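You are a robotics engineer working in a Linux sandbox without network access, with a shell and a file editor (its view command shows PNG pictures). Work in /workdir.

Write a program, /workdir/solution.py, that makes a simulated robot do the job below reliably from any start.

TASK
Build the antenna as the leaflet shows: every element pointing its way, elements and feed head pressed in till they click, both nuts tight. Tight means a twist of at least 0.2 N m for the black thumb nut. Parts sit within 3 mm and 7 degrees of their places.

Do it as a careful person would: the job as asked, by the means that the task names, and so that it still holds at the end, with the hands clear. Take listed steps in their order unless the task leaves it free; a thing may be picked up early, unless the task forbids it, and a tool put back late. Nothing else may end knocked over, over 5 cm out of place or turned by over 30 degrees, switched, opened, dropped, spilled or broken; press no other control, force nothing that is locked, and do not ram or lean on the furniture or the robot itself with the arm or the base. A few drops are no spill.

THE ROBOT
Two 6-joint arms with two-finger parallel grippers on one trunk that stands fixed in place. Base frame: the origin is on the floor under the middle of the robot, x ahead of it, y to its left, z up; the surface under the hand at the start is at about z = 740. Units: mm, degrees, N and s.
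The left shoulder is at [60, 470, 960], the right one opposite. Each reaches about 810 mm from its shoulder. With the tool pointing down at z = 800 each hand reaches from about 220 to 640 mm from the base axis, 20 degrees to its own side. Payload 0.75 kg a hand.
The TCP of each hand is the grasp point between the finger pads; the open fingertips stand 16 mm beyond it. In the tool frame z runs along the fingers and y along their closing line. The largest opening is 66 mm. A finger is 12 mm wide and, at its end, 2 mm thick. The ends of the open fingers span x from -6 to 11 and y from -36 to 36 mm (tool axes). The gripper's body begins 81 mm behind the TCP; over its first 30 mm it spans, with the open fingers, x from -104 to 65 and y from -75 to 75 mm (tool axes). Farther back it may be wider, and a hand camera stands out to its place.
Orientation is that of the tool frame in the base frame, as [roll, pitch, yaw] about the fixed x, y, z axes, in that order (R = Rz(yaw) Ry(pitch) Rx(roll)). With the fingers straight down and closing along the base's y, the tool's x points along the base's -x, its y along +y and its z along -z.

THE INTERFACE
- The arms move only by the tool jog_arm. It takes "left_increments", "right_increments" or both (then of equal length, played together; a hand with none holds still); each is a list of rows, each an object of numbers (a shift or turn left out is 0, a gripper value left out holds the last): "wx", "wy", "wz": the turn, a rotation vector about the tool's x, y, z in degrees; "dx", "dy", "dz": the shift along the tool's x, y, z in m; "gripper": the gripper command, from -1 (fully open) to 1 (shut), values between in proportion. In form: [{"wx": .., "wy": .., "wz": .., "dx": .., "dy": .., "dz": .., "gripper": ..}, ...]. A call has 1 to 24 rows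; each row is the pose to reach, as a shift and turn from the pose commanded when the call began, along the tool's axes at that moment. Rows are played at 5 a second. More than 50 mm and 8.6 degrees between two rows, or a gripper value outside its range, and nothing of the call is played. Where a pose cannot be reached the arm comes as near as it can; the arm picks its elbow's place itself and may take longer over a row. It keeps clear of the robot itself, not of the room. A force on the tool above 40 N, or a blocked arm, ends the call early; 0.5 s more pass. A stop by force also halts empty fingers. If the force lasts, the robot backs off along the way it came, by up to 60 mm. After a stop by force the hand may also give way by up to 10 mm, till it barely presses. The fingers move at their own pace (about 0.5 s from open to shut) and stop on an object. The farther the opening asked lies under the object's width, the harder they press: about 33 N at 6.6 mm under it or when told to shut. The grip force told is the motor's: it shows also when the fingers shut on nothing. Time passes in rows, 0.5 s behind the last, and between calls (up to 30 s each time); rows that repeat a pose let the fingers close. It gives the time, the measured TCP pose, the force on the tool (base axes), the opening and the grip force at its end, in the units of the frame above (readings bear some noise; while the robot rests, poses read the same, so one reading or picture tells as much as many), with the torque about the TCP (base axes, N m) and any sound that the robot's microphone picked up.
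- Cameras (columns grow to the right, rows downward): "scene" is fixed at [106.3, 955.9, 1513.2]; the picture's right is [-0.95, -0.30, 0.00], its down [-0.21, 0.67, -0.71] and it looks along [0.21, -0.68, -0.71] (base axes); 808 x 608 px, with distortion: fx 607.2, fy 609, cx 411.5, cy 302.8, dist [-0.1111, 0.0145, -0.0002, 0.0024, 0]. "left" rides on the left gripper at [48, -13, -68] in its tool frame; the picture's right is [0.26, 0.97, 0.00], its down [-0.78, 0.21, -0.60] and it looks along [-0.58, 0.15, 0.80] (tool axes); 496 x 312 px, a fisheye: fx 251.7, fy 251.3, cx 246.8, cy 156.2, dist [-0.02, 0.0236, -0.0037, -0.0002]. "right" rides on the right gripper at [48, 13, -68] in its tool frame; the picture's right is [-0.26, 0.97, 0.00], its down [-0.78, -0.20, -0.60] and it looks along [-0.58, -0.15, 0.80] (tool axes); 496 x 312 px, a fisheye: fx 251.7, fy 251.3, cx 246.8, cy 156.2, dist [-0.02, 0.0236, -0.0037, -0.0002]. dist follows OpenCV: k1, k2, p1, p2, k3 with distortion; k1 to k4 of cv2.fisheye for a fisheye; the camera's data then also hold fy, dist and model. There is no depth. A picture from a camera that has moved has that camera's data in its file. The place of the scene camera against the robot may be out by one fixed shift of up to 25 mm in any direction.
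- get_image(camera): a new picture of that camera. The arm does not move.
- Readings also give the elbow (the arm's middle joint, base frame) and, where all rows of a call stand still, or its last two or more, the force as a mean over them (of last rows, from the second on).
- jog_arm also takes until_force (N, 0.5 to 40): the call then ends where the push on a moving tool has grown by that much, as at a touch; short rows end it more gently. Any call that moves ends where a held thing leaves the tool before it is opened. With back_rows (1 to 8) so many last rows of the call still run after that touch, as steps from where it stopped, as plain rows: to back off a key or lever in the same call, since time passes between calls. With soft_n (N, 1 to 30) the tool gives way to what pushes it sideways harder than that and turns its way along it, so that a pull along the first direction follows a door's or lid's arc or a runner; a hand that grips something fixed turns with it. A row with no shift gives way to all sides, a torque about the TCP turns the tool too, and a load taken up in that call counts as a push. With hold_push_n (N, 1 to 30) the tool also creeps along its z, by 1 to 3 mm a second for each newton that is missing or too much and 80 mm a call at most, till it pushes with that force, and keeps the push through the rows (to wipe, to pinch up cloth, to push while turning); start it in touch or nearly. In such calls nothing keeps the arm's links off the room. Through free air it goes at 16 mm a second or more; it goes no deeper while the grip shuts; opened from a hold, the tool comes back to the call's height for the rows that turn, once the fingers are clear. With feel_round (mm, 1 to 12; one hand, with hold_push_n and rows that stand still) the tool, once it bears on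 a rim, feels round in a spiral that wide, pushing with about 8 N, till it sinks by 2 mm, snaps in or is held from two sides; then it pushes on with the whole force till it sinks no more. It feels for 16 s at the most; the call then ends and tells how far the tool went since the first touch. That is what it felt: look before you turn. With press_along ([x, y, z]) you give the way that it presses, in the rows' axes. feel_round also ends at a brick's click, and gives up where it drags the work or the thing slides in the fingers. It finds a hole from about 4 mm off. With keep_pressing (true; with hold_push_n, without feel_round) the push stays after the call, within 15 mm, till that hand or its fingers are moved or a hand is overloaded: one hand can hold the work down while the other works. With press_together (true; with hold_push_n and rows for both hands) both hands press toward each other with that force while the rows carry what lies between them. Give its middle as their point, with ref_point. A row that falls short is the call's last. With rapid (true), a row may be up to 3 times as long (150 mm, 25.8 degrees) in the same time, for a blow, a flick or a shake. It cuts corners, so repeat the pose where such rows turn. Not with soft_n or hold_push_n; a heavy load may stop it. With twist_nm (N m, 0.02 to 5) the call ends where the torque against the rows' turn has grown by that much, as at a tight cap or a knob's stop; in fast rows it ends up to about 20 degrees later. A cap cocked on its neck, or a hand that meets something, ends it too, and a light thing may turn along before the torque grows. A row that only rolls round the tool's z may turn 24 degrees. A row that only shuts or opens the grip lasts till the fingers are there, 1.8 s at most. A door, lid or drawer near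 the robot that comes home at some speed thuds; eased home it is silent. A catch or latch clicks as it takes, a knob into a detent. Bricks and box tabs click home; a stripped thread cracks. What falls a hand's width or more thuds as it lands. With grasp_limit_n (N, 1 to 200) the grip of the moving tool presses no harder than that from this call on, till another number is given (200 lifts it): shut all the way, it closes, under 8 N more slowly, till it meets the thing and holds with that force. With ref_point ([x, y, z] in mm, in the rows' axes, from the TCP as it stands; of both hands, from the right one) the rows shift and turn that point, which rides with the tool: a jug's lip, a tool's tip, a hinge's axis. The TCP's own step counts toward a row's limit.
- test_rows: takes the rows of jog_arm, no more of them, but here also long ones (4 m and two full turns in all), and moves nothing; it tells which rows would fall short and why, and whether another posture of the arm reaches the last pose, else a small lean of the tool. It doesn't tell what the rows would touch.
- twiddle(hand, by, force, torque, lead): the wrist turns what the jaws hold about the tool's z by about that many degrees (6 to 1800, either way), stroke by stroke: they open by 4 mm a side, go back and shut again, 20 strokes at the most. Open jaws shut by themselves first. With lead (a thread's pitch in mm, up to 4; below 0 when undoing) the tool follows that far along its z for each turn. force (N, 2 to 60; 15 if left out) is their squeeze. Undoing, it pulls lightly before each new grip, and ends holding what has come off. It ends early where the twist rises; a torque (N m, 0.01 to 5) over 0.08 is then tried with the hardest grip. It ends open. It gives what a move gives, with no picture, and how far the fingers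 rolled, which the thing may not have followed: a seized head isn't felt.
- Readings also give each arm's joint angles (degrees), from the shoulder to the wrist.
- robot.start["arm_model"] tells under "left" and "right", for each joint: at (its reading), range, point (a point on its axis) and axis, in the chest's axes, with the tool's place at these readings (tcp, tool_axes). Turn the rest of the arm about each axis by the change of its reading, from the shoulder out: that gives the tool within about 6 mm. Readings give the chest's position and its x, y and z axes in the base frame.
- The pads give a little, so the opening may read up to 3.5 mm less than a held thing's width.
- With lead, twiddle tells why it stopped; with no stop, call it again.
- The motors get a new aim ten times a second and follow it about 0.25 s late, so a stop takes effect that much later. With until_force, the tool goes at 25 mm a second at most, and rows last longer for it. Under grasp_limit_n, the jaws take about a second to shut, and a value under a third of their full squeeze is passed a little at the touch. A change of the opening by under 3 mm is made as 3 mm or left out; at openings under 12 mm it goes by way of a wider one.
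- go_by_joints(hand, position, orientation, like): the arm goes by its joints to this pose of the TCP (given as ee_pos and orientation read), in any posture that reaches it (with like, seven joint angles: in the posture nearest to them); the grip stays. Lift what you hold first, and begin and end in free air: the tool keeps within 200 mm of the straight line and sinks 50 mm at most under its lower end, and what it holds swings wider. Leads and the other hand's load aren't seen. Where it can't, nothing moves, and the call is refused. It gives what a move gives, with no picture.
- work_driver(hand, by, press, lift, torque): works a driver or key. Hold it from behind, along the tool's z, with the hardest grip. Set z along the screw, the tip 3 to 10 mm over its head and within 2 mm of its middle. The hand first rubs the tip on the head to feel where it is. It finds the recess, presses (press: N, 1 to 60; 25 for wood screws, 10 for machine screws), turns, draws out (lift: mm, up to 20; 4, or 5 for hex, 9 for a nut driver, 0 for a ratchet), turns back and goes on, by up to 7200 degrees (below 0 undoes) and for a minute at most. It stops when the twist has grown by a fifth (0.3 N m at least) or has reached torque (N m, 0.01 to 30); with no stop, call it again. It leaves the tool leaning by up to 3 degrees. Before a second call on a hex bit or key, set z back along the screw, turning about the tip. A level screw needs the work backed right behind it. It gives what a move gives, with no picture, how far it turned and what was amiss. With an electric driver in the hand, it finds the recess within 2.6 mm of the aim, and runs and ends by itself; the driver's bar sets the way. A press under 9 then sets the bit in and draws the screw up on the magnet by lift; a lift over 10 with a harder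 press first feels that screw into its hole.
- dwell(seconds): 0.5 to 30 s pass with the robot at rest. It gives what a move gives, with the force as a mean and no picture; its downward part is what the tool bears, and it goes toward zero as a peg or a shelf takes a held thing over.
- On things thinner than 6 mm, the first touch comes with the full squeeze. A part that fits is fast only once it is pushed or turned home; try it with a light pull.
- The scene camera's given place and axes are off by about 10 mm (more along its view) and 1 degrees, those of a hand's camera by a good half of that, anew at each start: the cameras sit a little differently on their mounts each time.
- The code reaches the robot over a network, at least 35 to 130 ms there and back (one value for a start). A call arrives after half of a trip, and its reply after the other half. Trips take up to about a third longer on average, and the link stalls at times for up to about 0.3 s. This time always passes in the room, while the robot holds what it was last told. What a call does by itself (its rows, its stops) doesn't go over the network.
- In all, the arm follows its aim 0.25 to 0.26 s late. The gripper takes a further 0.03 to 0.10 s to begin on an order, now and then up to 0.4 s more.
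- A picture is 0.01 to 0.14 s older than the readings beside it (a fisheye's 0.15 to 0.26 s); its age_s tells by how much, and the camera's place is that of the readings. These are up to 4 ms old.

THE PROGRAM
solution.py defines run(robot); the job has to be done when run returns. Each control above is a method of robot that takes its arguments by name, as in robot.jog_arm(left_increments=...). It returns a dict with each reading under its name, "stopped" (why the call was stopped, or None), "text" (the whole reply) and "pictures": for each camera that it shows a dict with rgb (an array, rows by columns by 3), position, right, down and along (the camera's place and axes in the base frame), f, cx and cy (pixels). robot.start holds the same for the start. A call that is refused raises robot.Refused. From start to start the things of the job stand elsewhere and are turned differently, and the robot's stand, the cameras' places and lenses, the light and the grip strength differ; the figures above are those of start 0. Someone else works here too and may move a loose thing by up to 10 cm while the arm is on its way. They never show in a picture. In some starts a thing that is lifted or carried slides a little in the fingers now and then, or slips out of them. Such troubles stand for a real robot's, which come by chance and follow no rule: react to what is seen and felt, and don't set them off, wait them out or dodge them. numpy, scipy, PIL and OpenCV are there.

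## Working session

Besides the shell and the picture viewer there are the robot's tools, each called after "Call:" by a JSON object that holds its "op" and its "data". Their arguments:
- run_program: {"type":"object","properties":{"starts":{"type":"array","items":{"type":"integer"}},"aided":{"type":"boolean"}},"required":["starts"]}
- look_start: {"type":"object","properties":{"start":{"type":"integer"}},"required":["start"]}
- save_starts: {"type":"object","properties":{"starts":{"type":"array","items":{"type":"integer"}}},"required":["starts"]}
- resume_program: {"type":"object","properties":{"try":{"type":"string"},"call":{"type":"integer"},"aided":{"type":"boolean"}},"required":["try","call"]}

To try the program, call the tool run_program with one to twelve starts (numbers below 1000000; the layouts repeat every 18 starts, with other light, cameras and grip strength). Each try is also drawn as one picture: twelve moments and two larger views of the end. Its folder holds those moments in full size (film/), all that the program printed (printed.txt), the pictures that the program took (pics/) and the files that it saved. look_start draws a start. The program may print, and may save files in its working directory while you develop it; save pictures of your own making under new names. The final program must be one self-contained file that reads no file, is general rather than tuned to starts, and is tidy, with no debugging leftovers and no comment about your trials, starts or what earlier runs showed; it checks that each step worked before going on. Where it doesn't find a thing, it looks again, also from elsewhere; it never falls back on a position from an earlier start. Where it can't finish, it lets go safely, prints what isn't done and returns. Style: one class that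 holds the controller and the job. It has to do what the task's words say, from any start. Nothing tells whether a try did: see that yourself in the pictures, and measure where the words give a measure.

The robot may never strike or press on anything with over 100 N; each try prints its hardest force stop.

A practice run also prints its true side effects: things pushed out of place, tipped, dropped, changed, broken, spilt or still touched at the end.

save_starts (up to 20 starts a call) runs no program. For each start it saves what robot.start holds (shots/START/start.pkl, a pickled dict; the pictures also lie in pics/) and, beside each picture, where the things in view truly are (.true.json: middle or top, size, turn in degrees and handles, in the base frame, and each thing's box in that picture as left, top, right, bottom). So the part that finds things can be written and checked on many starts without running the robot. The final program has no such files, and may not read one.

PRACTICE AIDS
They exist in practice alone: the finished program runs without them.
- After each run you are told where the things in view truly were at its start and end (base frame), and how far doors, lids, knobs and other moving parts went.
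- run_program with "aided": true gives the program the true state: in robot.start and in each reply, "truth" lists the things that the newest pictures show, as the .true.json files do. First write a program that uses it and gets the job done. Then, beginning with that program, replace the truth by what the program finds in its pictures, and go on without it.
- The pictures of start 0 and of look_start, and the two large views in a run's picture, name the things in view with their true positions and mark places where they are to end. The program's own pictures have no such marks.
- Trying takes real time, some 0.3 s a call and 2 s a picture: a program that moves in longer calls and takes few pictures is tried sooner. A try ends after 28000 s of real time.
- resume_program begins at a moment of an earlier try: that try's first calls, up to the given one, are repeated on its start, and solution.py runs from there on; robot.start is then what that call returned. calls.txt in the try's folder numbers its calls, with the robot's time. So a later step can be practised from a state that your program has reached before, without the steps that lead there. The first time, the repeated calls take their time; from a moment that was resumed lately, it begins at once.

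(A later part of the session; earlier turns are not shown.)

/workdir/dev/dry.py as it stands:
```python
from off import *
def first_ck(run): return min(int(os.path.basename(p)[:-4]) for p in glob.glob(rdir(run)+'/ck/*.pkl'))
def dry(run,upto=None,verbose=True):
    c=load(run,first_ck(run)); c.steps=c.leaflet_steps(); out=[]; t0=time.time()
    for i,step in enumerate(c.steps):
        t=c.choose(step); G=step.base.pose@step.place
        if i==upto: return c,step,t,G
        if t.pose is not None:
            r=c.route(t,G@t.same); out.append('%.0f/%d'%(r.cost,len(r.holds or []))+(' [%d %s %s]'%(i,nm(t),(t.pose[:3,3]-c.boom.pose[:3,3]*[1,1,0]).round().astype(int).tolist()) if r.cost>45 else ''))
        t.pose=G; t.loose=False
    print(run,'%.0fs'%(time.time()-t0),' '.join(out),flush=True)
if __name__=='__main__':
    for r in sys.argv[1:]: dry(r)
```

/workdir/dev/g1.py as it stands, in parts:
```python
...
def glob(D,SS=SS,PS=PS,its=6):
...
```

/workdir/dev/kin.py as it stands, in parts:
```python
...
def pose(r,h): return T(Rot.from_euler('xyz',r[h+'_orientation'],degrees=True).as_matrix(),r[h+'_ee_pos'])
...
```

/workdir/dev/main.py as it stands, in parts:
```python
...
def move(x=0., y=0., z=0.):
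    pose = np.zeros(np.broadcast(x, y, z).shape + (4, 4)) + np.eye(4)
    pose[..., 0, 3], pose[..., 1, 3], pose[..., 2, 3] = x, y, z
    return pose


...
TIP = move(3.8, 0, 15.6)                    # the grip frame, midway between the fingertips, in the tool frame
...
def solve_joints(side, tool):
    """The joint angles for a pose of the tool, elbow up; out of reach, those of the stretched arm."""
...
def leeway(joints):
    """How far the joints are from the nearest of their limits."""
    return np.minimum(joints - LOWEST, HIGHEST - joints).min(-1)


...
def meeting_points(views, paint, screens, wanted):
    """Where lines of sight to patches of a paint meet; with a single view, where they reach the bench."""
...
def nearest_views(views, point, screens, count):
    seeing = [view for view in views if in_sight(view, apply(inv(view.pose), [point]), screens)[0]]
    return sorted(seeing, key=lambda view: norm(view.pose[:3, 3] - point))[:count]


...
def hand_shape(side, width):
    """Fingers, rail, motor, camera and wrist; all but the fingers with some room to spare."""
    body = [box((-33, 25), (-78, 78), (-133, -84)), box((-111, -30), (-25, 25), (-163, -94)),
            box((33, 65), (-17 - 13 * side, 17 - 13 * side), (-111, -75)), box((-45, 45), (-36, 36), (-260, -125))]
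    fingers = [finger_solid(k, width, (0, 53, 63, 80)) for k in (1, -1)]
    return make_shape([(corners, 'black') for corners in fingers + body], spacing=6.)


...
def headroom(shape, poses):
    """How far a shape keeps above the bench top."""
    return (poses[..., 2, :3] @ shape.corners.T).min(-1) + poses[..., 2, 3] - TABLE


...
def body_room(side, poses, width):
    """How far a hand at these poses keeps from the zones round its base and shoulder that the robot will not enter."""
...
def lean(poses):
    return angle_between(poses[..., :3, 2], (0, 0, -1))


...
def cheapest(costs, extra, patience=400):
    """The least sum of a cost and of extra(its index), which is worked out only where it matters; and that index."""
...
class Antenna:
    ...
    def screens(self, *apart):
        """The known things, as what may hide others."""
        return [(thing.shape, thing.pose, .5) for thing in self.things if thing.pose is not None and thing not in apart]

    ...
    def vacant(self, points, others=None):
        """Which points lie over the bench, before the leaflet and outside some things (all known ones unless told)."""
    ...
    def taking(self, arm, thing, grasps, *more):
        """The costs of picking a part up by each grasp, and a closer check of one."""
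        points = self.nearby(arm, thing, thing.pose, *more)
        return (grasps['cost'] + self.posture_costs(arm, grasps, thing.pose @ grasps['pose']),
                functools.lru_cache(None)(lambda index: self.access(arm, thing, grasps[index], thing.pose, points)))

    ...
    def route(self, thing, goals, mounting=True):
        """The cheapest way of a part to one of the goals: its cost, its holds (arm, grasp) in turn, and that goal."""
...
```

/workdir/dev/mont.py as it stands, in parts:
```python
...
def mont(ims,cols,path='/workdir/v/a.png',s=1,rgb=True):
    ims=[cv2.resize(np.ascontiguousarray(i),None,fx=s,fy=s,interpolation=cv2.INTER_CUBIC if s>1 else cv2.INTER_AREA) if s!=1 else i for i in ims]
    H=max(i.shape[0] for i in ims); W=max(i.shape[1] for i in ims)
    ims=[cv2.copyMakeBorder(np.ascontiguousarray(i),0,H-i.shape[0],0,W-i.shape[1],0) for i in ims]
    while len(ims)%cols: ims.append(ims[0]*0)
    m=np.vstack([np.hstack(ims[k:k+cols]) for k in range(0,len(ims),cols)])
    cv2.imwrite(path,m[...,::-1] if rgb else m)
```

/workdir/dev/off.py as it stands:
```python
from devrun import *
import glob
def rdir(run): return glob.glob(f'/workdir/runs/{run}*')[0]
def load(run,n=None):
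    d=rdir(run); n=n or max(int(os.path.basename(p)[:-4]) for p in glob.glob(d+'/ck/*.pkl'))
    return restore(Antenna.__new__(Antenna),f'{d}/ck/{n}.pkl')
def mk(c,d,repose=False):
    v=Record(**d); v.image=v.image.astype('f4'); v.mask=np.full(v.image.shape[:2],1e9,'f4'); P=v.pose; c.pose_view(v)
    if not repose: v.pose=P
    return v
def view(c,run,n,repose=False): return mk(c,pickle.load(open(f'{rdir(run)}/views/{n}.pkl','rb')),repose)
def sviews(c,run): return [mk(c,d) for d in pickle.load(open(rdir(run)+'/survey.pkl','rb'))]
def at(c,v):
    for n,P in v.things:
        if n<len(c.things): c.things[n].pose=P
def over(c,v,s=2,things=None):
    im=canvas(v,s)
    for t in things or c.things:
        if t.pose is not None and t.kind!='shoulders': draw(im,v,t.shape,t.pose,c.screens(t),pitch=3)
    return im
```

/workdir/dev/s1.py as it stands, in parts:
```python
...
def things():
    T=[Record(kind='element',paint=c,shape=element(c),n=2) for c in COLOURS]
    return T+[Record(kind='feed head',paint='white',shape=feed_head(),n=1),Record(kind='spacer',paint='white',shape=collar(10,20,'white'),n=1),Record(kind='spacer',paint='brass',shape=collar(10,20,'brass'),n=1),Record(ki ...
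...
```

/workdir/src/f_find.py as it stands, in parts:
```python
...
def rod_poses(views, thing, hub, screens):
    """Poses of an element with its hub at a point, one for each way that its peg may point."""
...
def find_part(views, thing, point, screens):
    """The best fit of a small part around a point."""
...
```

```bash
cd /workdir/dev; export OMP_NUM_THREADS=1 OPENBLAS_NUM_THREADS=1; cat > dry2.py <<'E'
from dry import *
def takes(c,t):
    o=[]
    for a in c.arms:
        costs,chk=c.taking(a,t,t.grasps); n=np.isfinite(costs).sum(); cost,i=cheapest(costs,chk,5000)
        rank=(costs<costs[i]).sum() if i is not None else -1
        o.append('%s n%d min %.0f best %.0f rank %d'%(a.name[0],n,costs.min(),cost,rank)+(' lean %.0f'%lean(t.pose@t.grasps['pose'][i]) if i is not None else ''))
    return ' | '.join(o)
for r,k in [(0,15),(1,17),(2,15),(2,17),(3,13),(3,17),(5,17),(6,8),(6,11),(6,12),(6,15),(6,16),(6,17),(8,10),(8,11),(8,14),(8,15),(8,16)]:
    run=f'028_start{r}'; c,step,t,G=dry(run,k); print(r,k,nm(t),t.pose[:3,3].round(),'\n   late:',takes(c,t))
    c0=load(run,first_ck(run)); t0=c0.things[t.number]; print('   early:',takes(c0,t0),'route %.0f'%c0.route(t0,G@t.same).cost,flush=True)
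E
python3 dry2.py
```

```text
0 15 blue element10 [564. 292. 750.] 
   late: l n210 min 2 best inf rank -1 | r n0 min inf best inf rank -1
   early: l n210 min 2 best 2 rank 0 lean 4 | r n0 min inf best inf rank -1 route 21
1 17 white feed head19 [523. 255. 751.] 
   late: l n45 min 2 best inf rank -1 | r n0 min inf best inf rank -1
   early: l n45 min 2 best 2 rank 0 lean 0 | r n0 min inf best inf rank -1 route 19
2 15 blue element11 [607. 308. 749.] 
   late: l n119 min 6 best inf rank -1 | r n0 min inf best inf rank -1
   early: l n119 min 6 best 6 rank 0 lean 19 | r n0 min inf best inf rank -1 route 24
2 17 white feed head19 [360. 334. 751.] 
   late: l n50 min 2 best inf rank -1 | r n0 min inf best inf rank -1
   early: l n50 min 2 best 2 rank 0 lean 0 | r n0 min inf best inf rank -1 route 6
3 13 yellow element6 [589.   7. 750.] 
   late: l n120 min 6 best inf rank -1 | r n0 min inf best inf rank -1
   early: l n120 min 6 best 14 rank 94 lean 44 | r n0 min inf best inf rank -1 route 32
3 17 white feed head19 [420. 311. 773.] 
   late: l n114 min 0 best inf rank -1 | r n0 min inf best inf rank -1
   early: l n114 min 0 best 2 rank 14 lean 15 | r n0 min inf best inf rank -1 route 3
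5 17 white feed head19 [523. 201. 751.] 
   late: l n38 min 2 best inf rank -1 | r n0 min inf best inf rank -1
   early: l n38 min 2 best 2 rank 0 lean 0 | r n0 min inf best inf rank -1 route 14
6 8 many upper boom16 [226. 398. 768.] 
   late: l n0 min inf best inf rank -1 | r n1 min 29 best 29 rank 0 lean 30
   early: l n0 min inf best inf rank -1 | r n1 min 29 best 29 rank 0 lean 30 route 70
6 11 red element2 [552. -66. 771.] 
   late: l n0 min inf best inf rank -1 | r n244 min 5 best 6 rank 6 lean 26
   early: l n0 min inf best inf rank -1 | r n244 min 5 best 6 rank 6 lean 26 route 70
6 12 orange element5 [556. 241. 750.] 
   late: l n300 min 3 best inf rank -1 | r n0 min inf best inf rank -1
   early: l n300 min 3 best 3 rank 0 lean 13 | r n0 min inf best inf rank -1 route 21
6 15 blue element10 [498. 131. 751.] 
   late: l n470 min 2 best inf rank -1 | r n12 min 10 best inf rank -1
   early: l n470 min 2 best inf rank -1 | r n12 min 10 best inf rank -1 route 70
6 16 purple element12 [606.  54. 750.] 
   late: l n0 min inf best inf rank -1 | r n0 min inf best inf rank -1
   early: l n0 min inf best inf rank -1 | r n0 min inf best inf rank -1 route 70
6 17 white feed head19 [538. 283. 751.] 
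   late: l n12 min 2 best inf rank -1 | r n0 min inf best inf rank -1
   early: l n12 min 2 best 2 rank 0 lean 0 | r n0 min inf best inf rank -1 route 23
8 10 black nut18 [644. -74. 749.] 
   late: l n0 min inf best inf rank -1 | r n4 min 12 best inf rank -1
   early: l n0 min inf best inf rank -1 | r n4 min 12 best 20 rank 3 lean 45 route 22
8 11 red element3 [ 522. -127.  771.] 
   late: l n0 min inf best inf rank -1 | r n654 min 1 best 3 rank 6 lean 19
   early: l n0 min inf best inf rank -1 | r n654 min 1 best 2 rank 0 lean 12 route 70
8 14 green element9 [584. 118. 750.] 
   late: l n47 min 10 best inf rank -1 | r n0 min inf best inf rank -1
   early: l n47 min 10 best 17 rank 37 lean 19 | r n0 min inf best inf rank -1 route 38
8 15 blue element10 [536.  -6. 759.] 
   late: l n89 min 7 best inf rank -1 | r n41 min 10 best inf rank -1
   early: l n89 min 7 best inf rank -1 | r n41 min 10 best inf rank -1 route 70
8 16 purple element12 [628. 225. 750.] 
   late: l n121 min 4 best inf rank -1 | r n0 min inf best inf rank -1
   early: l n121 min 4 best 5 rank 6 lean 20 | r n0 min inf best inf rank -1 route 20
```

```bash
cd /workdir/dev; export OMP_NUM_THREADS=1 OPENBLAS_NUM_THREADS=1; cat > q1.py <<'E'
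from dry import *
c,step,t,G=dry('028_start6',8); print(P6(t.pose))
a=c.arms[0]; g=t.grasps; P=t.pose@g['pose']; f=g['firm']
print('leeway',leeway(solve_joints(1,P[f]@inv(TIP))).round()[:14]); print('room',body_room(1,P[f],29).round()[:14],'head',headroom(hand_shape(1,29),P[f]).round()[:14])
c,step,t,G=dry('028_start8',11); print(P6(t.pose))
import main
cc=main.cheapest_chain
def cc2(nodes,edges,cn,ce,bound,patience=1500):
    n=[0,0,0,0]
    def cn2(*a): r=cn(*a); n[0]+=1; n[1]+=np.isfinite(r); return r
    def ce2(*a): r=ce(*a); n[2]+=1; n[3]+=np.isfinite(r); return r
    pre=[np.isfinite(e).sum() for e in edges]
    r=cc(nodes,edges,cn2,ce2,bound,patience); print([len(x) for x in nodes],pre,n,r); return r
main.cheapest_chain=cc2
c.route(t,G@t.same)
c=load('028_start4'); vs=[view(c,'028_start4',n,True) for n in range(1,59)]
p=np.array([450.,-175,771]); near=nearest_views(vs,p,[],4); print([v.n for v in near]); mont([over(c,v,1.4) for v in near],2)
print(meeting_points(vs,'yellow',[],c.vacant))
E
python3 q1.py; grep -n "def meeting_points" -A42 ../src/f_find.py;  grep -n "def find_part" -A32 ../src/f_find.py
```

```text
[225.8, 398.3, 767.9, -0.1, -5.0, 4.1]
leeway [-2. -2. 23. 23. -0. -0. 33. 33.  3.  3. 32. 33. 11. 11.]
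room [-5. -5. -8. -6. -7. -8. -7. -7. -8. -5. -9. -7.  1.  4.] head [ 9. 11. -0.  2.  9. 12.  9. 12. 10. 13. 10. 13. 11. 14.]
[521.5, -126.6, 771.0, 0.0, 3.4, -0.1]
[500, 30] [np.int64(3192)] [363, np.int64(127), 420, np.int64(0)] (70.0, None)
[28, 57, 42, 25]
[array([ 458.12, -172.3 ,  767.  ]), array([536.43, 240.35, 755.  ]), array([530.49, 254.19, 755.  ]), array([191.82, 448.61, 758.  ]), array([536.8 , 263.02, 755.  ]), array([281.7 , 464.78, 791.  ]), array([265.42, -86.86, 761.  ]), array([203.55, 456.21, 758.  ])]
129:def meeting_points(views, paint, screens, wanted):
130-    """Where lines of sight to patches of a paint meet; with a single view, where they reach the bench."""
131-    found = [(view.pose[:3, 3], course, span, index) for index, view in enumerate(views)
132-             for course, span in zip(*blobs(view, paint, screens))]
133-    if not found:
134-        return []
135-    eyes, courses, spans, owners = map(np.array, zip(*found))
136-    heights = TABLE + np.r_[9, 6:62:3]
137-    points = np.stack([at_height(eyes, courses, height) for height in heights], 1)
138-    size = spans[:, None] * norm(points - eyes[:, None], axis=-1)
139-    ray, level = np.nonzero((size > 13) & (size < 42) & wanted(points))
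140-    points, used = points[ray, level], np.unique(ray)
141-    if not len(used):
142-        return []
143-    agree = np.exp(-(norm(np.cross(points[:, None] - eyes[used], courses[used]), axis=-1) / 5) ** 2)
144-    result = []
145-    while len(result) < 12:
146-        support = sum(agree[:, owners[used] == owner].max(1) for owner in set(owners[used]))
147-        best = (support * np.where(level == 0, 1, .85)).argmax()
148-        if support[best] < min(1.4, .9 * len(views)):
149-            break
150-        result.append(points[best])
151-        taken = agree[best] > .1
152-        agree[:, taken] = 0
153-        agree[np.isin(ray, used[taken])] = 0
154-    return result
155-
156-
157-def nearest_views(views, point, screens, count):
158-    seeing = [view for view in views if in_sight(view, apply(inv(view.pose), [point]), screens)[0]]
159-    return sorted(seeing, key=lambda view: norm(view.pose[:3, 3] - point))[:count]
160-
161-
162-def paint_share(views, points, paint, screens):
163-    """For each point, the share of the views seeing it that show the paint there."""
164-    hits, seen = .1, .25
165-    for view in views:
166-        ahead = apply(inv(view.pose), points.reshape(-1, 3))
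167-        visible = in_sight(view, ahead, screens)
168-        hits = hits + (visible & painted(view, paint, sample(view.image, project(view, ahead))))
169-        seen = seen + visible
170-    return (hits / seen).reshape(points.shape[:-1])
171-
211:def find_part(views, thing, point, screens):
212-    """The best fit of a small part around a point."""
213-    views = nearest_views(views, point, screens, 4)
214-    if views and thing.kind == 'element':
215-        guesses = rod_poses(views, thing, point, screens)
216-    else:
217-        square_sided = thing.kind == 'feed head'
218-        upright = turn('z', np.arange(0, 90 if square_sided else 1, 18.))
219-        lying = turn('z', np.arange(0, 360 if square_sided else 180, 20.)) @ turn('x', 90)
220-        guesses = move(*point) @ np.concatenate([upright, lying] + [upright @ turn('x', 180)] * square_sided)
221-    return best_fit(views, thing.shape, guesses, [5, 5, 5, 8, 8, 8], screens)
222-
```

View /workdir/v/a.png

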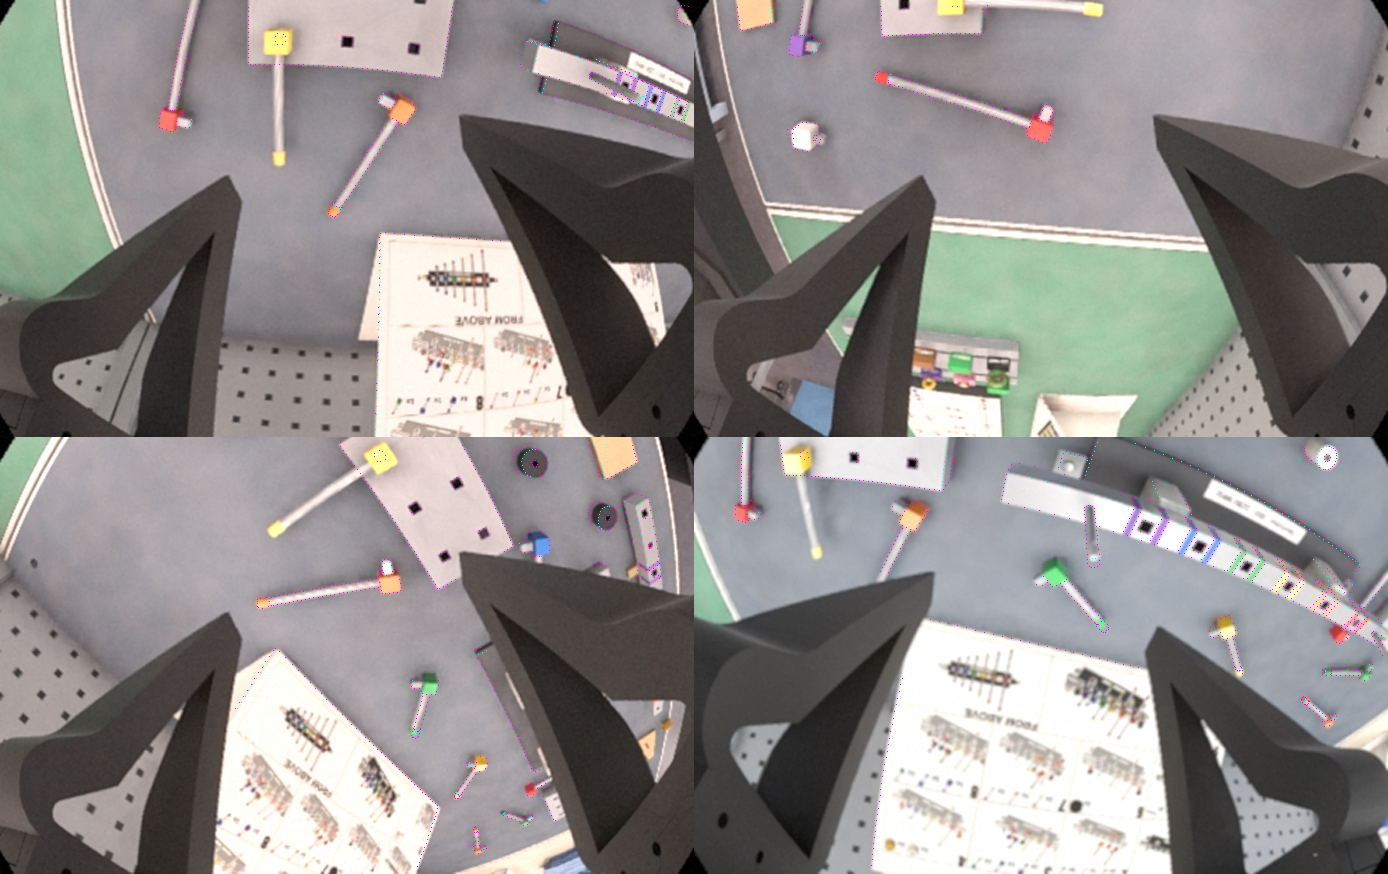

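```bash
cd /workdir/dev; export OMP_NUM_THREADS=1 OPENBLAS_NUM_THREADS=1; sed -n 1,75p ../src/f_find.py | grep -n "def painted" -A24; sed -n 172,210p ../src/f_find.py; cat > q1.py <<'E'
from dry import *
c=load('028_start4'); vs=[view(c,'028_start4',n,True) for n in range(1,31)]
t=c.things[7]; sc=c.screens(); p=np.array([458.12,-172.3,767]); near=nearest_views(vs,p,sc,4); print([v.n for v in near])
G=rod_poses(near,t,p,sc); print([P6(g) for g in G][:8]); r=find_part(vs,t,p,sc); print(P6(r.pose),r.score,r.count,c.vacant(r.pose[:3,3]))
r=fit(near,t.shape,move(458.3,-172.3,770),[5,5,5,8,8,8],sc); print(P6(r.pose),r.score,r.count)
import json
for f in glob.glob('/workdir/shots/6/**/*scene.true.json',recursive=True):
    print([x for x in json.load(open(f)) if 'boom' in x['name']])
E
python3 q1.py
```

```text
38:def painted(view, paint, colours):
39-    """Which of these colours of a view may be the given paint."""
40-    grey = (colours * view.gain * [.88, 1, 1.14]).astype(np.float32)
41-    hue, saturation, value = np.moveaxis(cv2.cvtColor(grey.reshape(-1, 1, 3), cv2.COLOR_RGB2HSV).reshape(grey.shape), -1, 0)
42-    if paint in BRIGHTNESS:
43-        return (saturation < .2) & (value > BRIGHTNESS[paint])
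44-    if paint == 'black':
45-        return value < .68
46-    window, least = dict(green=(35, .27), blue=(18, .42), purple=(25, .27), wood=(14, .17)).get(paint, (13, .3))
47-    return (abs(wrap(hue - HUES[paint])) < window) & (saturation > least) & (value > .45)
48-
49-
50-def blobs(view, paint, screens=()):
51-    """The lines of sight to the patches of a paint that lie beside the screens, and the angles (radians) that they span."""
52-    area = (painted(view, paint, view.image) & (view.mask > 1e3)).astype(np.uint8)
53-    rows, columns = np.nonzero(area)
54-    area[rows, columns] = in_sight(view, rays(view, np.c_[columns, rows]) * 900, screens)
55-    if paint not in HUES:
56-        area = cv2.morphologyEx(area, cv2.MORPH_OPEN, cv2.getStructuringElement(cv2.MORPH_ELLIPSE, (7, 7)))
57-    _, _, stats, middles = cv2.connectedComponentsWithStats(area)
58-    keep = stats[1:, 4] > 4
59-    return rays(view, middles[1:][keep]) @ view.pose[:3, :3].T, np.sqrt(stats[1:, 4][keep]) / view.focal[0]
60-
61-
62-def at_height(eye, courses, height):

def rod_poses(views, thing, hub, screens):
    """Poses of an element with its hub at a point, one for each way that its peg may point."""
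    end = thing.shape.corners[:, 0].max()
    poses = (move(*hub) @ turn('z', np.arange(0, 360, 2.))[:, None] @ turn('y', np.arange(-12, 33, 3.))).reshape(-1, 4, 4)
    poses = poses[apply(poses, [end, 0, 0])[:, 2] > TABLE - 2]
    rod = paint_share(views, apply(poses, np.linspace([18, 0, 0], [end - 17, 0, 0], 4)), 'metal', screens)
    cap = paint_share(views, apply(poses, [end - 6, 0, 0]), thing.paint, screens)
    return poses[(rod.mean(1) + cap).argmax()] @ turn('x', np.arange(0, 360, 45.))


def slipped_poses(view, thing, pinch, screens, count=6):
    """The poses, of those into which a part can slide or swing in a pinch, that suit the paints in a view best."""
    angle, x, z = (axis.ravel() for axis in np.meshgrid(range(-90, 91, 5), range(-21, 22, 3), range(-9, 10, 3)))
    poses = pinch @ turn('y', angle) @ move(x, 0, z) @ inv(pinch) @ thing.pose
    scores = -abs(angle) / 400 - np.hypot(x, z) / 150 - 9 * (distance(thing.shape, apply(inv(poses), pinch[:3, 3])) > 2)
    for points, paint in thing.shape.patches:
        scores += paint_share([view], apply(poses, points), paint, screens).mean(1) * (.5 if paint == 'metal' else 1)
    best = []
    for _ in range(count):
        best.append(scores.argmax())
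        scores[(abs(angle - angle[best[-1]]) < 8) & (np.hypot(x - x[best[-1]], z - z[best[-1]]) < 5)] = -9
    return poses[best]


def merit(result):
    """Counts the edges that a fit explains against those that it leaves unexplained."""
    return (result.good - .45).sum()


def best_fit(views, shape, guesses, spread, screens, reach=4):
    """The best fit from any of the guesses that keeps above the bench."""
    screens = screens_before(views, apply(guesses[0], shape.cloud), screens)
    tries = [fit(views, shape, guess, spread, screens, (reach, reach / 2)) for guess in guesses if headroom(shape, guess) > -9]
    tries = [fit(views, shape, result.pose, spread, screens, (3, 2, 1.5)) for result in sorted(tries, key=merit)[-4:]]
    return max((result for result in tries if result.count > 8 and headroom(shape, result.pose) > -6), key=merit,
               default=Record(pose=guesses[0], score=0., count=0))


[28, 29, 25, 30]
[[458.1, -172.3, 767.0, -0.0, 3.0, 80.0], [458.1, -172.3, 767.0, 45.0, 3.0, 80.0], [458.1, -172.3, 767.0, 90.0, 3.0, 80.0], [458.1, -172.3, 767.0, 135.0, 3.0, 80.0], [458.1, -172.3, 767.0, 180.0, 3.0, 80.0], [458.1, -172.3, 767.0, -135.0, 3.0, 80.0], [458.1, -172.3, 767.0, -90.0, 3.0, 80.0], [458.1, -172.3, 767.0, -45.0, 3.0, 80.0]]
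[459.2, -172.1, 772.3, -1.1, 1.7, 82.6] 0.2964672409362644 283 True
[458.8, -171.9, 772.4, -0.7, 3.8, 0.3] 0.8266103498573913 266Traceback (most recent call last):
  File "/workdir/dev/q1.py", line 8, in <module>
    print([x for x in json.load(open(f)) if 'boom' in x['name']])
                                                      ~^^^^^^^^
TypeError: string indices must be integers, not 'str'
```

```bash
cd /workdir; ls; ls src dev | head -80; wc -l src/*.py; cat src/a_geo.py src/b_shape.py
```

```text
cache
dev
pics
runs
shots
solution.py
src
start0
v
dev:
__pycache__
build.py
c1.py
c2.py
collect.py
dbg.py
devrun.py
dry.py
dry2.py
e1.pkl
e1.py
e2.py
e3.py
f1.py
f2.py
f3.py
g1.py
j1.py
j2.py
j3.py
k1.py
k2.py
k3.py
kin.py
main.py
mont.py
nt.sh
off.py
p1.py
q1.py
r1.py
r2.py
resume.txt
rig.py
s1.py
s2.py
s3.py
stop.txt
sub.py
sv.py
t1.py
t2.py
t3.py
t4.py
t5.py
t6.py
vis0.py
w1.py

src:
a_geo.py
b_shape.py
c_models.py
d_see.py
e_kin.py
f_find.py
g_plan.py
h_ctl.py
i_look.py
j_route.py
k_skill.py
l_job.py
    86 src/a_geo.py
    90 src/b_shape.py
   116 src/c_models.py
   145 src/d_see.py
    88 src/e_kin.py
   222 src/f_find.py
   165 src/g_plan.py
   191 src/h_ctl.py
   311 src/i_look.py
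   101 src/j_route.py
   278 src/k_skill.py
   107 src/l_job.py
  1900 total
"""Builds the two-boom antenna with two arms, guided by the hand cameras."""
import functools
import itertools
from types import SimpleNamespace as Record

import cv2
import numpy as np
from numpy.linalg import inv, norm
from scipy.optimize import least_squares
from scipy.spatial import ConvexHull
from scipy.spatial.transform import Rotation

cv2.setNumThreads(1)


# ---------------------------------------------------------------- poses (4 x 4 or stacks of them, mm and degrees)

def move(x=0., y=0., z=0.):
    pose = np.zeros(np.broadcast(x, y, z).shape + (4, 4)) + np.eye(4)
    pose[..., 0, 3], pose[..., 1, 3], pose[..., 2, 3] = x, y, z
    return pose


def turn(axis, angle):
    i, j = {'x': (1, 2), 'y': (2, 0), 'z': (0, 1)}[axis]
    pose = np.zeros(np.shape(angle) + (4, 4)) + np.eye(4)
    pose[..., i, i] = pose[..., j, j] = np.cos(np.radians(angle))
    pose[..., j, i] = np.sin(np.radians(angle))
    pose[..., i, j] = -pose[..., j, i]
    return pose


def to_pose(step):
    step = np.array(step, float)
    pose = move(*step.T[:3])
    pose[..., :3, :3] = Rotation.from_rotvec(step[..., 3:], degrees=True).as_matrix()
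    return pose


def to_step(pose):
    return np.concatenate([pose[..., :3, 3], Rotation.from_matrix(pose[..., :3, :3]).as_rotvec(degrees=True)], -1)


def apply(pose, points):
    points = np.asarray(points, float)
    shift = pose[..., :3, 3] if points.ndim == 1 else pose[..., None, :3, 3]
    return points @ np.swapaxes(pose[..., :3, :3], -1, -2) + shift


def placed(pose, point):
    """The orientation of pose at another point."""
    pose = pose.copy()
    pose[..., :3, 3] = point
    return pose


def frame(point, z, toward_x):
    """The pose at point with the given z axis, and with x as near to toward_x as may be."""
    z = unit(np.asarray(z, float))
    y = unit(np.cross(z, toward_x))
    pose = move(*point)
    pose[:3, :3] = np.c_[np.cross(y, z), y, z]
    return pose


def between(a, b, shares):
    return a @ to_pose(np.multiply.outer(shares, to_step(inv(a) @ b)))


def gap(a, b):
    """How far two poses lie apart: distance and angle."""
    step = to_step(inv(a) @ b)
    return norm(step[..., :3], axis=-1), norm(step[..., 3:], axis=-1)


def unit(vectors):
    return vectors / (norm(vectors, axis=-1, keepdims=True) + 1e-12)


def angle_between(a, b):
    return np.degrees(np.arccos(np.clip((unit(np.asarray(a, float)) * unit(np.asarray(b, float))).sum(-1), -1, 1)))


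def wrap(angle):
    return (angle + 180) % 360 - 180


# ---------------------------------------------------------------- shapes: convex solids and marks painted on them

COLOURS = ('red', 'orange', 'yellow', 'green', 'blue', 'purple')
HUES = dict(red=0, orange=27, brass=42, wood=38, yellow=53, green=135, blue=217, purple=268)


def contrast(paint):
    """The direction in RGB in which a paint stands out from its surroundings; zero for plain metal."""
    if paint in HUES:
        rgb = np.clip(abs((HUES[paint] / 60 + np.array([0, 4, 2])) % 6 - 3) - 1, 0, 1)
        return unit(rgb - rgb.mean())
    return np.full(3, {'white': 1, 'black': -1, 'metal': 0}[paint] / 3 ** .5)


def box(x, y, z):
    return np.array(list(itertools.product(x, y, z)), float)


def bevelled(halves, bevel):
    return np.vstack([box(*np.outer(halves - bevel * (1 - axis), (-1, 1))) for axis in np.eye(3)])


def ring(radius, z, corners=16):
    angles = (np.arange(corners) + .5) * 2 * np.pi / corners
    return np.c_[radius * np.cos(angles), radius * np.sin(angles), np.full(corners, z)]


def barrel(radius, z, corners=16):
    return np.vstack([ring(radius, height, corners) for height in z])


def square(half, z):
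    return ring(half * 2 ** .5, z, 4)


def outline(corners, paint):
    """The marks that bound a flat, painted polygon."""
    return [(a, b, (a + b) / 2 - corners.mean(0), paint) for a, b in zip(corners, np.roll(corners, -1, 0))]


def make_shape(solids, marks=(), spacing=4.):
    """solids: (corners, paint); marks: (start, end, direction away from the paint, paint)."""
    planes, edges, cloud, corners = [], [], [], []
    for index, (points, paint) in enumerate(solids):
        hull = ConvexHull(points)
        faces, face_of = np.unique(hull.equations.round(4) + 0., axis=0, return_inverse=True)
        face_of = face_of.ravel()
        planes.append(faces)
        corners.append(points[hull.vertices])
        for i, triangle in enumerate(hull.simplices):
            for k, j in enumerate(hull.neighbors[i]):
                if face_of[i] < face_of[j]:
                    a, b = points[np.delete(triangle, k)]
                    first, second = faces[face_of[i], :3], faces[face_of[j], :3]
                    edges.append(np.r_[a, b, first, second, first + second, contrast(paint), first @ second < .7, index])
            a, b, c = min((np.roll(points[triangle], k, 0) for k in range(3)), key=lambda t: norm(t[1] - t[2]))
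            for share in np.linspace(0, 1, 2 + int(max(norm(b - a), norm(c - a)) / spacing)):
                cloud.append(a + share * np.linspace(b - a, c - a, 2 + int(share * norm(b - c) / spacing)))
    for a, b, away, paint in marks:
        edges.append(np.r_[a, b, np.zeros(6), away, contrast(paint), 0, -1])
    padded = np.tile([0, 0, 0, -1e3], (len(planes), max(map(len, planes), default=1), 1))
    for slot, faces in zip(padded, planes):
        slot[:len(faces)] = faces
    edges = np.array(edges)
    cloud = np.vstack(cloud or [edges[:, :3]])
    cloud = cloud[np.unique((cloud / (.8 * spacing)).round(), axis=0, return_index=True)[1]]
    bounds = np.array([(points.min(0), points.max(0)) for points in corners])
    corners = np.vstack(corners or [cloud])
    middle = (corners.min(0) + corners.max(0)) / 2
    patches = [(points.mean(0) + .7 * (points[::len(points) // 12 * 2 + 1] - points.mean(0)), paint) for points, paint in solids]
    return Record(patches=patches, planes=padded, edges=edges, cloud=cloud, corners=corners, bounds=bounds, middle=middle,
                  radius=norm(corners - middle, axis=1).max())


def distance(shape, points):
    """A lower bound of the distance of points (in the shape's frame) from the shape."""
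    return (shape.planes[..., :3] @ points.T + shape.planes[..., 3:]).max(1).min(0)


def entry(shape, eye, points, margin=0.):
    """After what share of their way the lines from eye to points (in the shape's frame) enter the shape; inf if never."""
    height = shape.planes[..., :3] @ eye[:, None] + shape.planes[..., 3:] - margin
    rate = shape.planes[..., :3] @ (points - eye).T
    rate[abs(rate) < 1e-9] = 1e-9
    crossing = -height / rate
    enter = np.maximum(np.where(rate < 0, crossing, 0).max(1), 0)
    leave = np.minimum(np.where(rate > 0, crossing, 1).min(1), 1)
    return np.where(enter < leave, enter, np.inf).min(0, initial=np.inf)
```

```bash
cd /workdir; cat src/c_models.py src/d_see.py
```

```text
# ---------------------------------------------------------------- the kit
# A boom's frame lies on its top face at the red end's stud, with y toward the red end.
# The frame of any other part lies in the middle of its body, with a peg pointing down and a rod along x.

TABLE, BOOM_TOP = 740., 810.
FLOOR = TABLE - BOOM_TOP
BENCH = ((-275, 260), (-730, 400))           # where things may lie, from the red end's stud
SOCKETS = (39., 96., 147., 193., 235., 275.)     # from the red end's stud
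FAR_STUD, FEED_SOCKET, STUD_TOP = 312., 349., 57.
NUT_WIDTH, NUT_HEIGHT, TIGHT = 25.6, 17., .2
THREAD = 6.                                  # how high a nut stands before it is screwed down
LENGTHS = (159, 134, 113, 96, 81, 69)
BOOM = box((-10, 10), (-364, 16), (-20, 0))
BANDS = np.array([(0, side * 9.5 - place, 0) for place in SOCKETS for side in (1, -1)])


def boom_marks(sockets):
    marks = []
    for place in sockets:
        marks += outline(square(4, .05) - [0, place, 0], 'black')
    for place, colour in zip(SOCKETS, COLOURS):
        for side, (offset, away) in itertools.product((1, -1), ((7, -1), (12, 1))):
            corners = np.array([(-10.05, 0, -18), (-10.05, 0, .05), (10.05, 0, .05), (10.05, 0, -18)])
            corners[:, 1] = side * offset - place
            marks += [(a, b, (0, side * away, 0), colour) for a, b in zip(corners, corners[1:])]
    return marks


def lower_boom():
    studs = [(barrel(2.9, (0, STUD_TOP), 12) - [0, place, 0], 'metal') for place in (0, FAR_STUD)]
    return make_shape([(BOOM, 'metal')] + studs, boom_marks(SOCKETS))


def upper_boom():
    marks = boom_marks(SOCKETS + (FEED_SOCKET,))
    for place, height in itertools.product((0, FAR_STUD), (.05, -20.05)):
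        marks += outline(ring(3.4, height, 8) - [0, place, 0], 'black')
    return make_shape([(BOOM, 'metal')], marks)


def base_plate():
    return make_shape([(box((-35, 35), (-312, -12), (FLOOR, FLOOR + 8)), 'black')], spacing=6)


def stand():
    solids = [(barrel(8, (16, 36), 12)[:, [0, 2, 1]] - [0, 0, 10], 'metal')]
    solids += [(box((-12, 12), (-12 - place, 12 - place), (FLOOR + 8, -20)), 'metal') for place in (68, 252)]
    solids += [(box((-10, 10), (-10 - place, 10 - place), (FLOOR, FLOOR + 5)), 'metal') for place in (2, 322)]
    return make_shape(solids)


def shoulders():
    return make_shape([(barrel(radius, heights) + [60, 470 * side, 0], 'black') for side in (1, -1)
                       for radius, heights in ((115, (TABLE, TABLE + 25)), (80, (TABLE + 25, 1030)))], spacing=12)


def element(colour):
    end = LENGTHS[COLOURS.index(colour)] - 9
    return make_shape([(bevelled((9, 9, 8), 1.4), colour), (box((-3.9, 3.9), (-3.9, 3.9), (-20, -8)), 'metal'),
                       (barrel(4, (9, end - 12), 12)[:, ::-1], 'metal'), (barrel(4.7, (end - 12, end), 12)[:, ::-1], colour)])


def feed_head():
    return make_shape([(bevelled((11, 11, 11), 1.7), 'white'), (box((-3.9, 3.9), (-3.9, 3.9), (-25, -11)), 'metal')],
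                      outline(ring(3.5, 11.05, 6), 'brass'))


def collar(radius, height, paint):
    holes = [outline(ring(3.4, end * (height / 2 + .05), 8), 'black') for end in (1, -1)]
    return make_shape([(barrel(radius, (-height / 2, height / 2), 24), paint)], holes[0] + holes[1])


def slab(width, length, height, along=0.):
    return box((-width / 2, width / 2), (along - length / 2, along + length / 2), (-height, 0))


def fixtures():
    """The other things on the bench: shape (with its frame on its top face), paint, height and number."""
    def holes(places):
        return [mark for x, y in places for mark in outline(square(4, .05) + [x, y, 0], 'black')]
    rack = make_shape([(slab(80, 150, 22), 'white')], holes(itertools.product((-20, 20), (-50, 0, 50))))
    holder = make_shape([(slab(40, 40, 18), 'white')], holes([(0, 0)]))
    tray = make_shape([(slab(48, 120, 8), 'wood')])
    rest = make_shape([(slab(12, 188, 8), 'wood'), (slab(48, 12, 8, 100), 'wood'), (slab(48, 12, 8, -100), 'wood')])
    return dict(rack=(rack, 'white', 22, 2), holder=(holder, 'white', 18, 1), tray=(tray, 'wood', 8, 2),
                rest=(rest, 'wood', 8, 1))


def leaflet():
    """The leaning board, with its frame in the middle of its lower edge."""
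    return make_shape([(apply(turn('y', 30), box((0, 3), (-210, 210), (0, 300))), 'white')], spacing=8)


# ---------------------------------------------------------------- the gripper, in the frame midway between its fingertips

FINGER = {0: ((-4.9, 0), (4.9, 0), (4.9, 1.9), (-4.9, 1.9)), 53: ((-24.2, 5.3), (19, 3), (15.5, 25), (-15.5, 25)),
          63: ((-30, 6.4), (23, 3), (23.5, 22), (20, 29), (-30, 24)), 80: ((-28, 8), (23, 5), (23, 29), (-28, 24))}


def finger_solid(side, width, depths):
    """A finger between some of its cross sections."""
    return np.array([(x, side * (width / 2 + y), -depth) for depth in depths for x, y in FINGER[depth]])


def finger_outline(width):
    """The edges of the open fingers that the hand's own camera sees against the bench."""
    marks = []
    for side in (-1, 1):
        def corner(x, y, depth):
            return np.array([x, side * (width / 2 - .18 + y), -depth])
        marks += [(corner(-4.2, 0, 0), corner(4.2, 0, 0), (0, -side, .3), 'black'),
                  (corner(-5.26, .1, 1), corner(-19.42, 4.04, 40), (0, -side, 0), 'black'),
                  (corner(5.19, 2.53, 1.5), corner(9.65, 12.46, 24), (1, 0, .5), 'black')]
    return make_shape([], marks)


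# ---------------------------------------------------------------- pictures: fitting shapes to their edges

def project(view, points):
    """Pixels of points given in the frame of a fisheye camera."""
    radius = np.hypot(points[..., 0], points[..., 1]) + 1e-9
    angle = np.minimum(np.arctan2(radius, points[..., 2]), 1.5)
    scale = angle * np.polyval([*view.dist[::-1], 1], angle ** 2) / radius
    return points[..., :2] * scale[..., None] * view.focal + view.centre


def rays(view, pixels):
    flat = (np.asarray(pixels, float) - view.centre) / view.focal
    radius = norm(flat, axis=-1, keepdims=True) + 1e-9
    angle = radius
    for _ in range(5):
        angle = radius / np.polyval([*view.dist[::-1], 1], angle ** 2)
    return np.concatenate([flat / radius * np.sin(angle), np.cos(angle)], -1)


def sample(image, pixels):
    grid = pixels.reshape(len(pixels), -1, 2).astype(np.float32)
    values = cv2.remap(image, grid, None, cv2.INTER_LINEAR, borderMode=cv2.BORDER_REPLICATE)
    return values.reshape(pixels.shape[:-1] + image.shape[2:])


def in_sight(view, points, screens=()):
    """Which points (camera frame) lie in the picture, clear of the fingers and of screens: (shape, pose, margin)."""
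    pixels = project(view, points)
    size = np.array(view.mask.shape[::-1])
    seen = ((pixels > 3) & (pixels < size - 4)).all(1)
    column, row = np.clip(pixels.round().astype(int), 0, size - 1).T
    seen &= view.mask[row, column] > norm(points, axis=1)
    for shape, pose, margin in screens:
        local = inv(pose) @ view.pose
        ends, eye = apply(local, points), local[:3, 3]
        course = unit(ends - eye)
        near = seen & (norm(np.cross(course, shape.middle - eye), axis=1) < shape.radius + margin)
        if near.any():
            seen[near] = entry(shape, eye, (ends - .4 * course)[near], margin) > 1
    return seen


def edge_points(view, shape, pose, screens=(), pitch=3.):
    """Points on the visible edges of a shape, with their pixels and the edges' normals in the picture."""
    local = inv(view.pose) @ pose
    eye, edges = inv(local)[:3, 3], shape.edges
    front = [np.einsum('ij,ij->i', edges[:, k:k + 3], eye - edges[:, :3]) > 0 for k in (6, 9)]
    crease = front[0] & front[1] & (edges[:, 18] > 0)
    shown = (front[0] != front[1]) | crease | (edges[:, 19] < 0)
    edges, crease = edges[shown], crease[shown]
    length = norm(project(view, apply(local, edges[:, :3])) - project(view, apply(local, edges[:, 3:6])), axis=1)
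    counts = np.where(length > .8, np.clip(length / pitch, 1, 40), 0).astype(int)
    index = np.repeat(np.arange(len(edges)), counts)
    share = (np.arange(len(index)) - np.repeat(np.cumsum(counts) - counts, counts) + .5) / counts[index]
    points = edges[index, :3] + share[:, None] * (edges[index, 3:6] - edges[index, :3])
    seen = in_sight(view, apply(local, points), [(shape, pose, 0.), *screens])
    points, edges, crease = points[seen], edges[index[seen]], crease[index[seen]]
    ahead = apply(local, points)
    pixels = project(view, ahead)
    slopes = np.stack([project(view, ahead + .01 * axis) - pixels for axis in np.eye(3)], -1) / .01
    along, away = (np.einsum('nij,nj->ni', slopes, way @ local[:3, :3].T)
                   for way in (edges[:, 3:6] - edges[:, :3], edges[:, 12:15]))
    normals = unit(along[:, ::-1] * [1, -1])
    normals *= np.where((normals * away).sum(1, keepdims=True) < 0, -1, 1)
    return Record(points=points, ahead=ahead, pixels=pixels, normals=normals, crease=crease,
                  paint=edges[:, 15:18] * ~crease[:, None], slope=np.einsum('ni,nij->nj', normals, slopes))


def response(paint, change):
    """How well a change of colour per pixel, going outward across an edge, suits the edge's paint."""
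    return np.where(paint.any(-1), -(paint * change).sum(-1), .8 * norm(change, axis=-1))


def match_edges(view, found, reach):
    """Adds to edge points the offset (pixels) and the strength of the best edge within reach."""
    steps = np.arange(-reach - 1.5, reach + 1.6, .5)
    line = found.pixels[:, None] + steps[:, None] * found.normals[:, None]
    side = found.normals[:, None, ::-1] * [1, -1]
    profile = sum(sample(view.image, line + k * side) for k in (-1, 0, 1)) / 3 * view.gain
    answer = response(found.paint[:, None], (profile[:, 4:] - profile[:, :-4]) / 2)
    steps, inner = steps[3:-3], answer[:, 1:-1]
    peaks = (inner >= answer[:, :-2]) & (inner > answer[:, 2:])
    best = (peaks * np.sqrt(np.maximum(inner, 0)) * np.exp(-(steps / (reach + .5)) ** 2)).argmax(1)
    rows = np.arange(len(best))
    before, peak, after = (answer[rows, best + k] for k in range(3))
    found.offset = steps[best] + np.clip(.25 * (after - before) / (2 * peak - before - after + 1e-9), -.25, .25)
    found.strength = np.clip(peak / .04 - .4, 0, 1) * peaks[rows, best]
    return found


def screens_before(views, points, screens):
    """Those screens that come near the lines of sight to the points."""
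    points = points[::len(points) // 40 + 1]
    return [(shape, pose, margin) for shape, pose, margin in screens if any(
        entry(shape, apply(inv(pose), view.pose[:3, 3]), apply(inv(pose), points), 12.).min() < 1 for view in views)]


def fit(views, shape, guess, spread, screens=(), reaches=(5, 3, 2, 1.5), start=None, about=None):
    """The pose of a shape that suits the pictures best. spread: how far it may lie from guess along and about the axes
    of a frame (its own unless told). Gives the pose, what the pictures tell of it and the share of edge points that agree.
    Blur makes painted and bare things look fatter or thinner than they are; that is fitted along with the pose."""
    pose, local = guess if start is None else start, np.eye(4) if about is None else inv(about) @ guess
    measure = np.eye(8)
    measure[:6, :6] = np.kron(np.eye(2), local[:3, :3])
    measure[:3, 3:6] = np.radians(np.cross(local[:3, 3], local[:3, :3].T).T)
    stiffness = measure.T / np.square([*spread, .4, .4]) @ measure
    for reach in reaches:
        matches = [(view, edge_points(view, shape, pose, screens)) for view in views]
        matches = [(view, match_edges(view, found, reach)) for view, found in matches if len(found.points)]
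        if not matches:
            return Record(pose=pose, score=0., count=0, good=np.zeros(0), knowledge=np.zeros((6, 6)))
        slope = np.vstack([found.slope @ view.pose[:3, :3].T @ pose[:3, :3] for view, found in matches])
        points, offset, strength, crease, paint = (np.concatenate([getattr(found, name) for _, found in matches])
                                                   for name in ('points', 'offset', 'strength', 'crease', 'paint'))
        jacobian = np.c_[slope, np.radians(np.cross(points, slope)), paint.any(1), ~paint.any(1) & ~crease]
        astray, step = np.r_[to_step(inv(guess) @ pose), 0, 0], np.zeros(8)
        for width in reach * np.array([1, .6, .4, .3, .3]):
            weight = strength * np.where(crease, .5, 1) / (1 + ((offset - jacobian @ step) / width) ** 2) ** 2 / reach
            step = np.linalg.solve(jacobian.T * weight @ jacobian + stiffness, jacobian.T @ (weight * offset) - stiffness @ astray)
        pose = pose @ to_pose(step[:6])
        good = strength * np.exp(-(offset - jacobian @ step) ** 2)
    return Record(pose=pose, good=good[~crease], count=(~crease).sum(), score=good[~crease].sum() / max((~crease).sum(), 1),
                  knowledge=(jacobian.T * good ** 2 @ jacobian)[:6, :6] / 4)


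def slide(view, shape, pose, reach, screens=(), step=2):
    """Shifts the drawing of a shape over the picture. Gives the best score and the turn of the camera that it means."""
    found = edge_points(view, shape, pose, screens, 5.)
    if len(found.points) < 8:
        return 0., np.eye(4)
    keep = np.linspace(0, len(found.points) - 1, min(len(found.points), 160)).astype(int)
    ahead, normals, paint = found.ahead[keep], found.normals[keep], found.paint[keep]
    middle = unit(unit(ahead).mean(0))
    across = unit(np.cross(middle, [0, 1, .01]))
    grid = np.arange(-reach, reach + .1, step) / view.focal[0]
    turns = Rotation.from_rotvec([a * across + b * np.cross(middle, across) for a in grid for b in grid]).as_matrix()
    pixels = project(view, ahead @ turns.transpose(0, 2, 1))
    soft = cv2.GaussianBlur(view.image, (0, 0), step / 2)
    change = (sample(soft, pixels + normals) - sample(soft, pixels - normals)) * view.gain / 2
    scores = (np.tanh(response(paint, change) / .06) * np.where(paint.any(1), 1, .5)).mean(1)
    best = np.eye(4)
    best[:3, :3] = turns[scores.argmax()]
    return scores.max(), best
```

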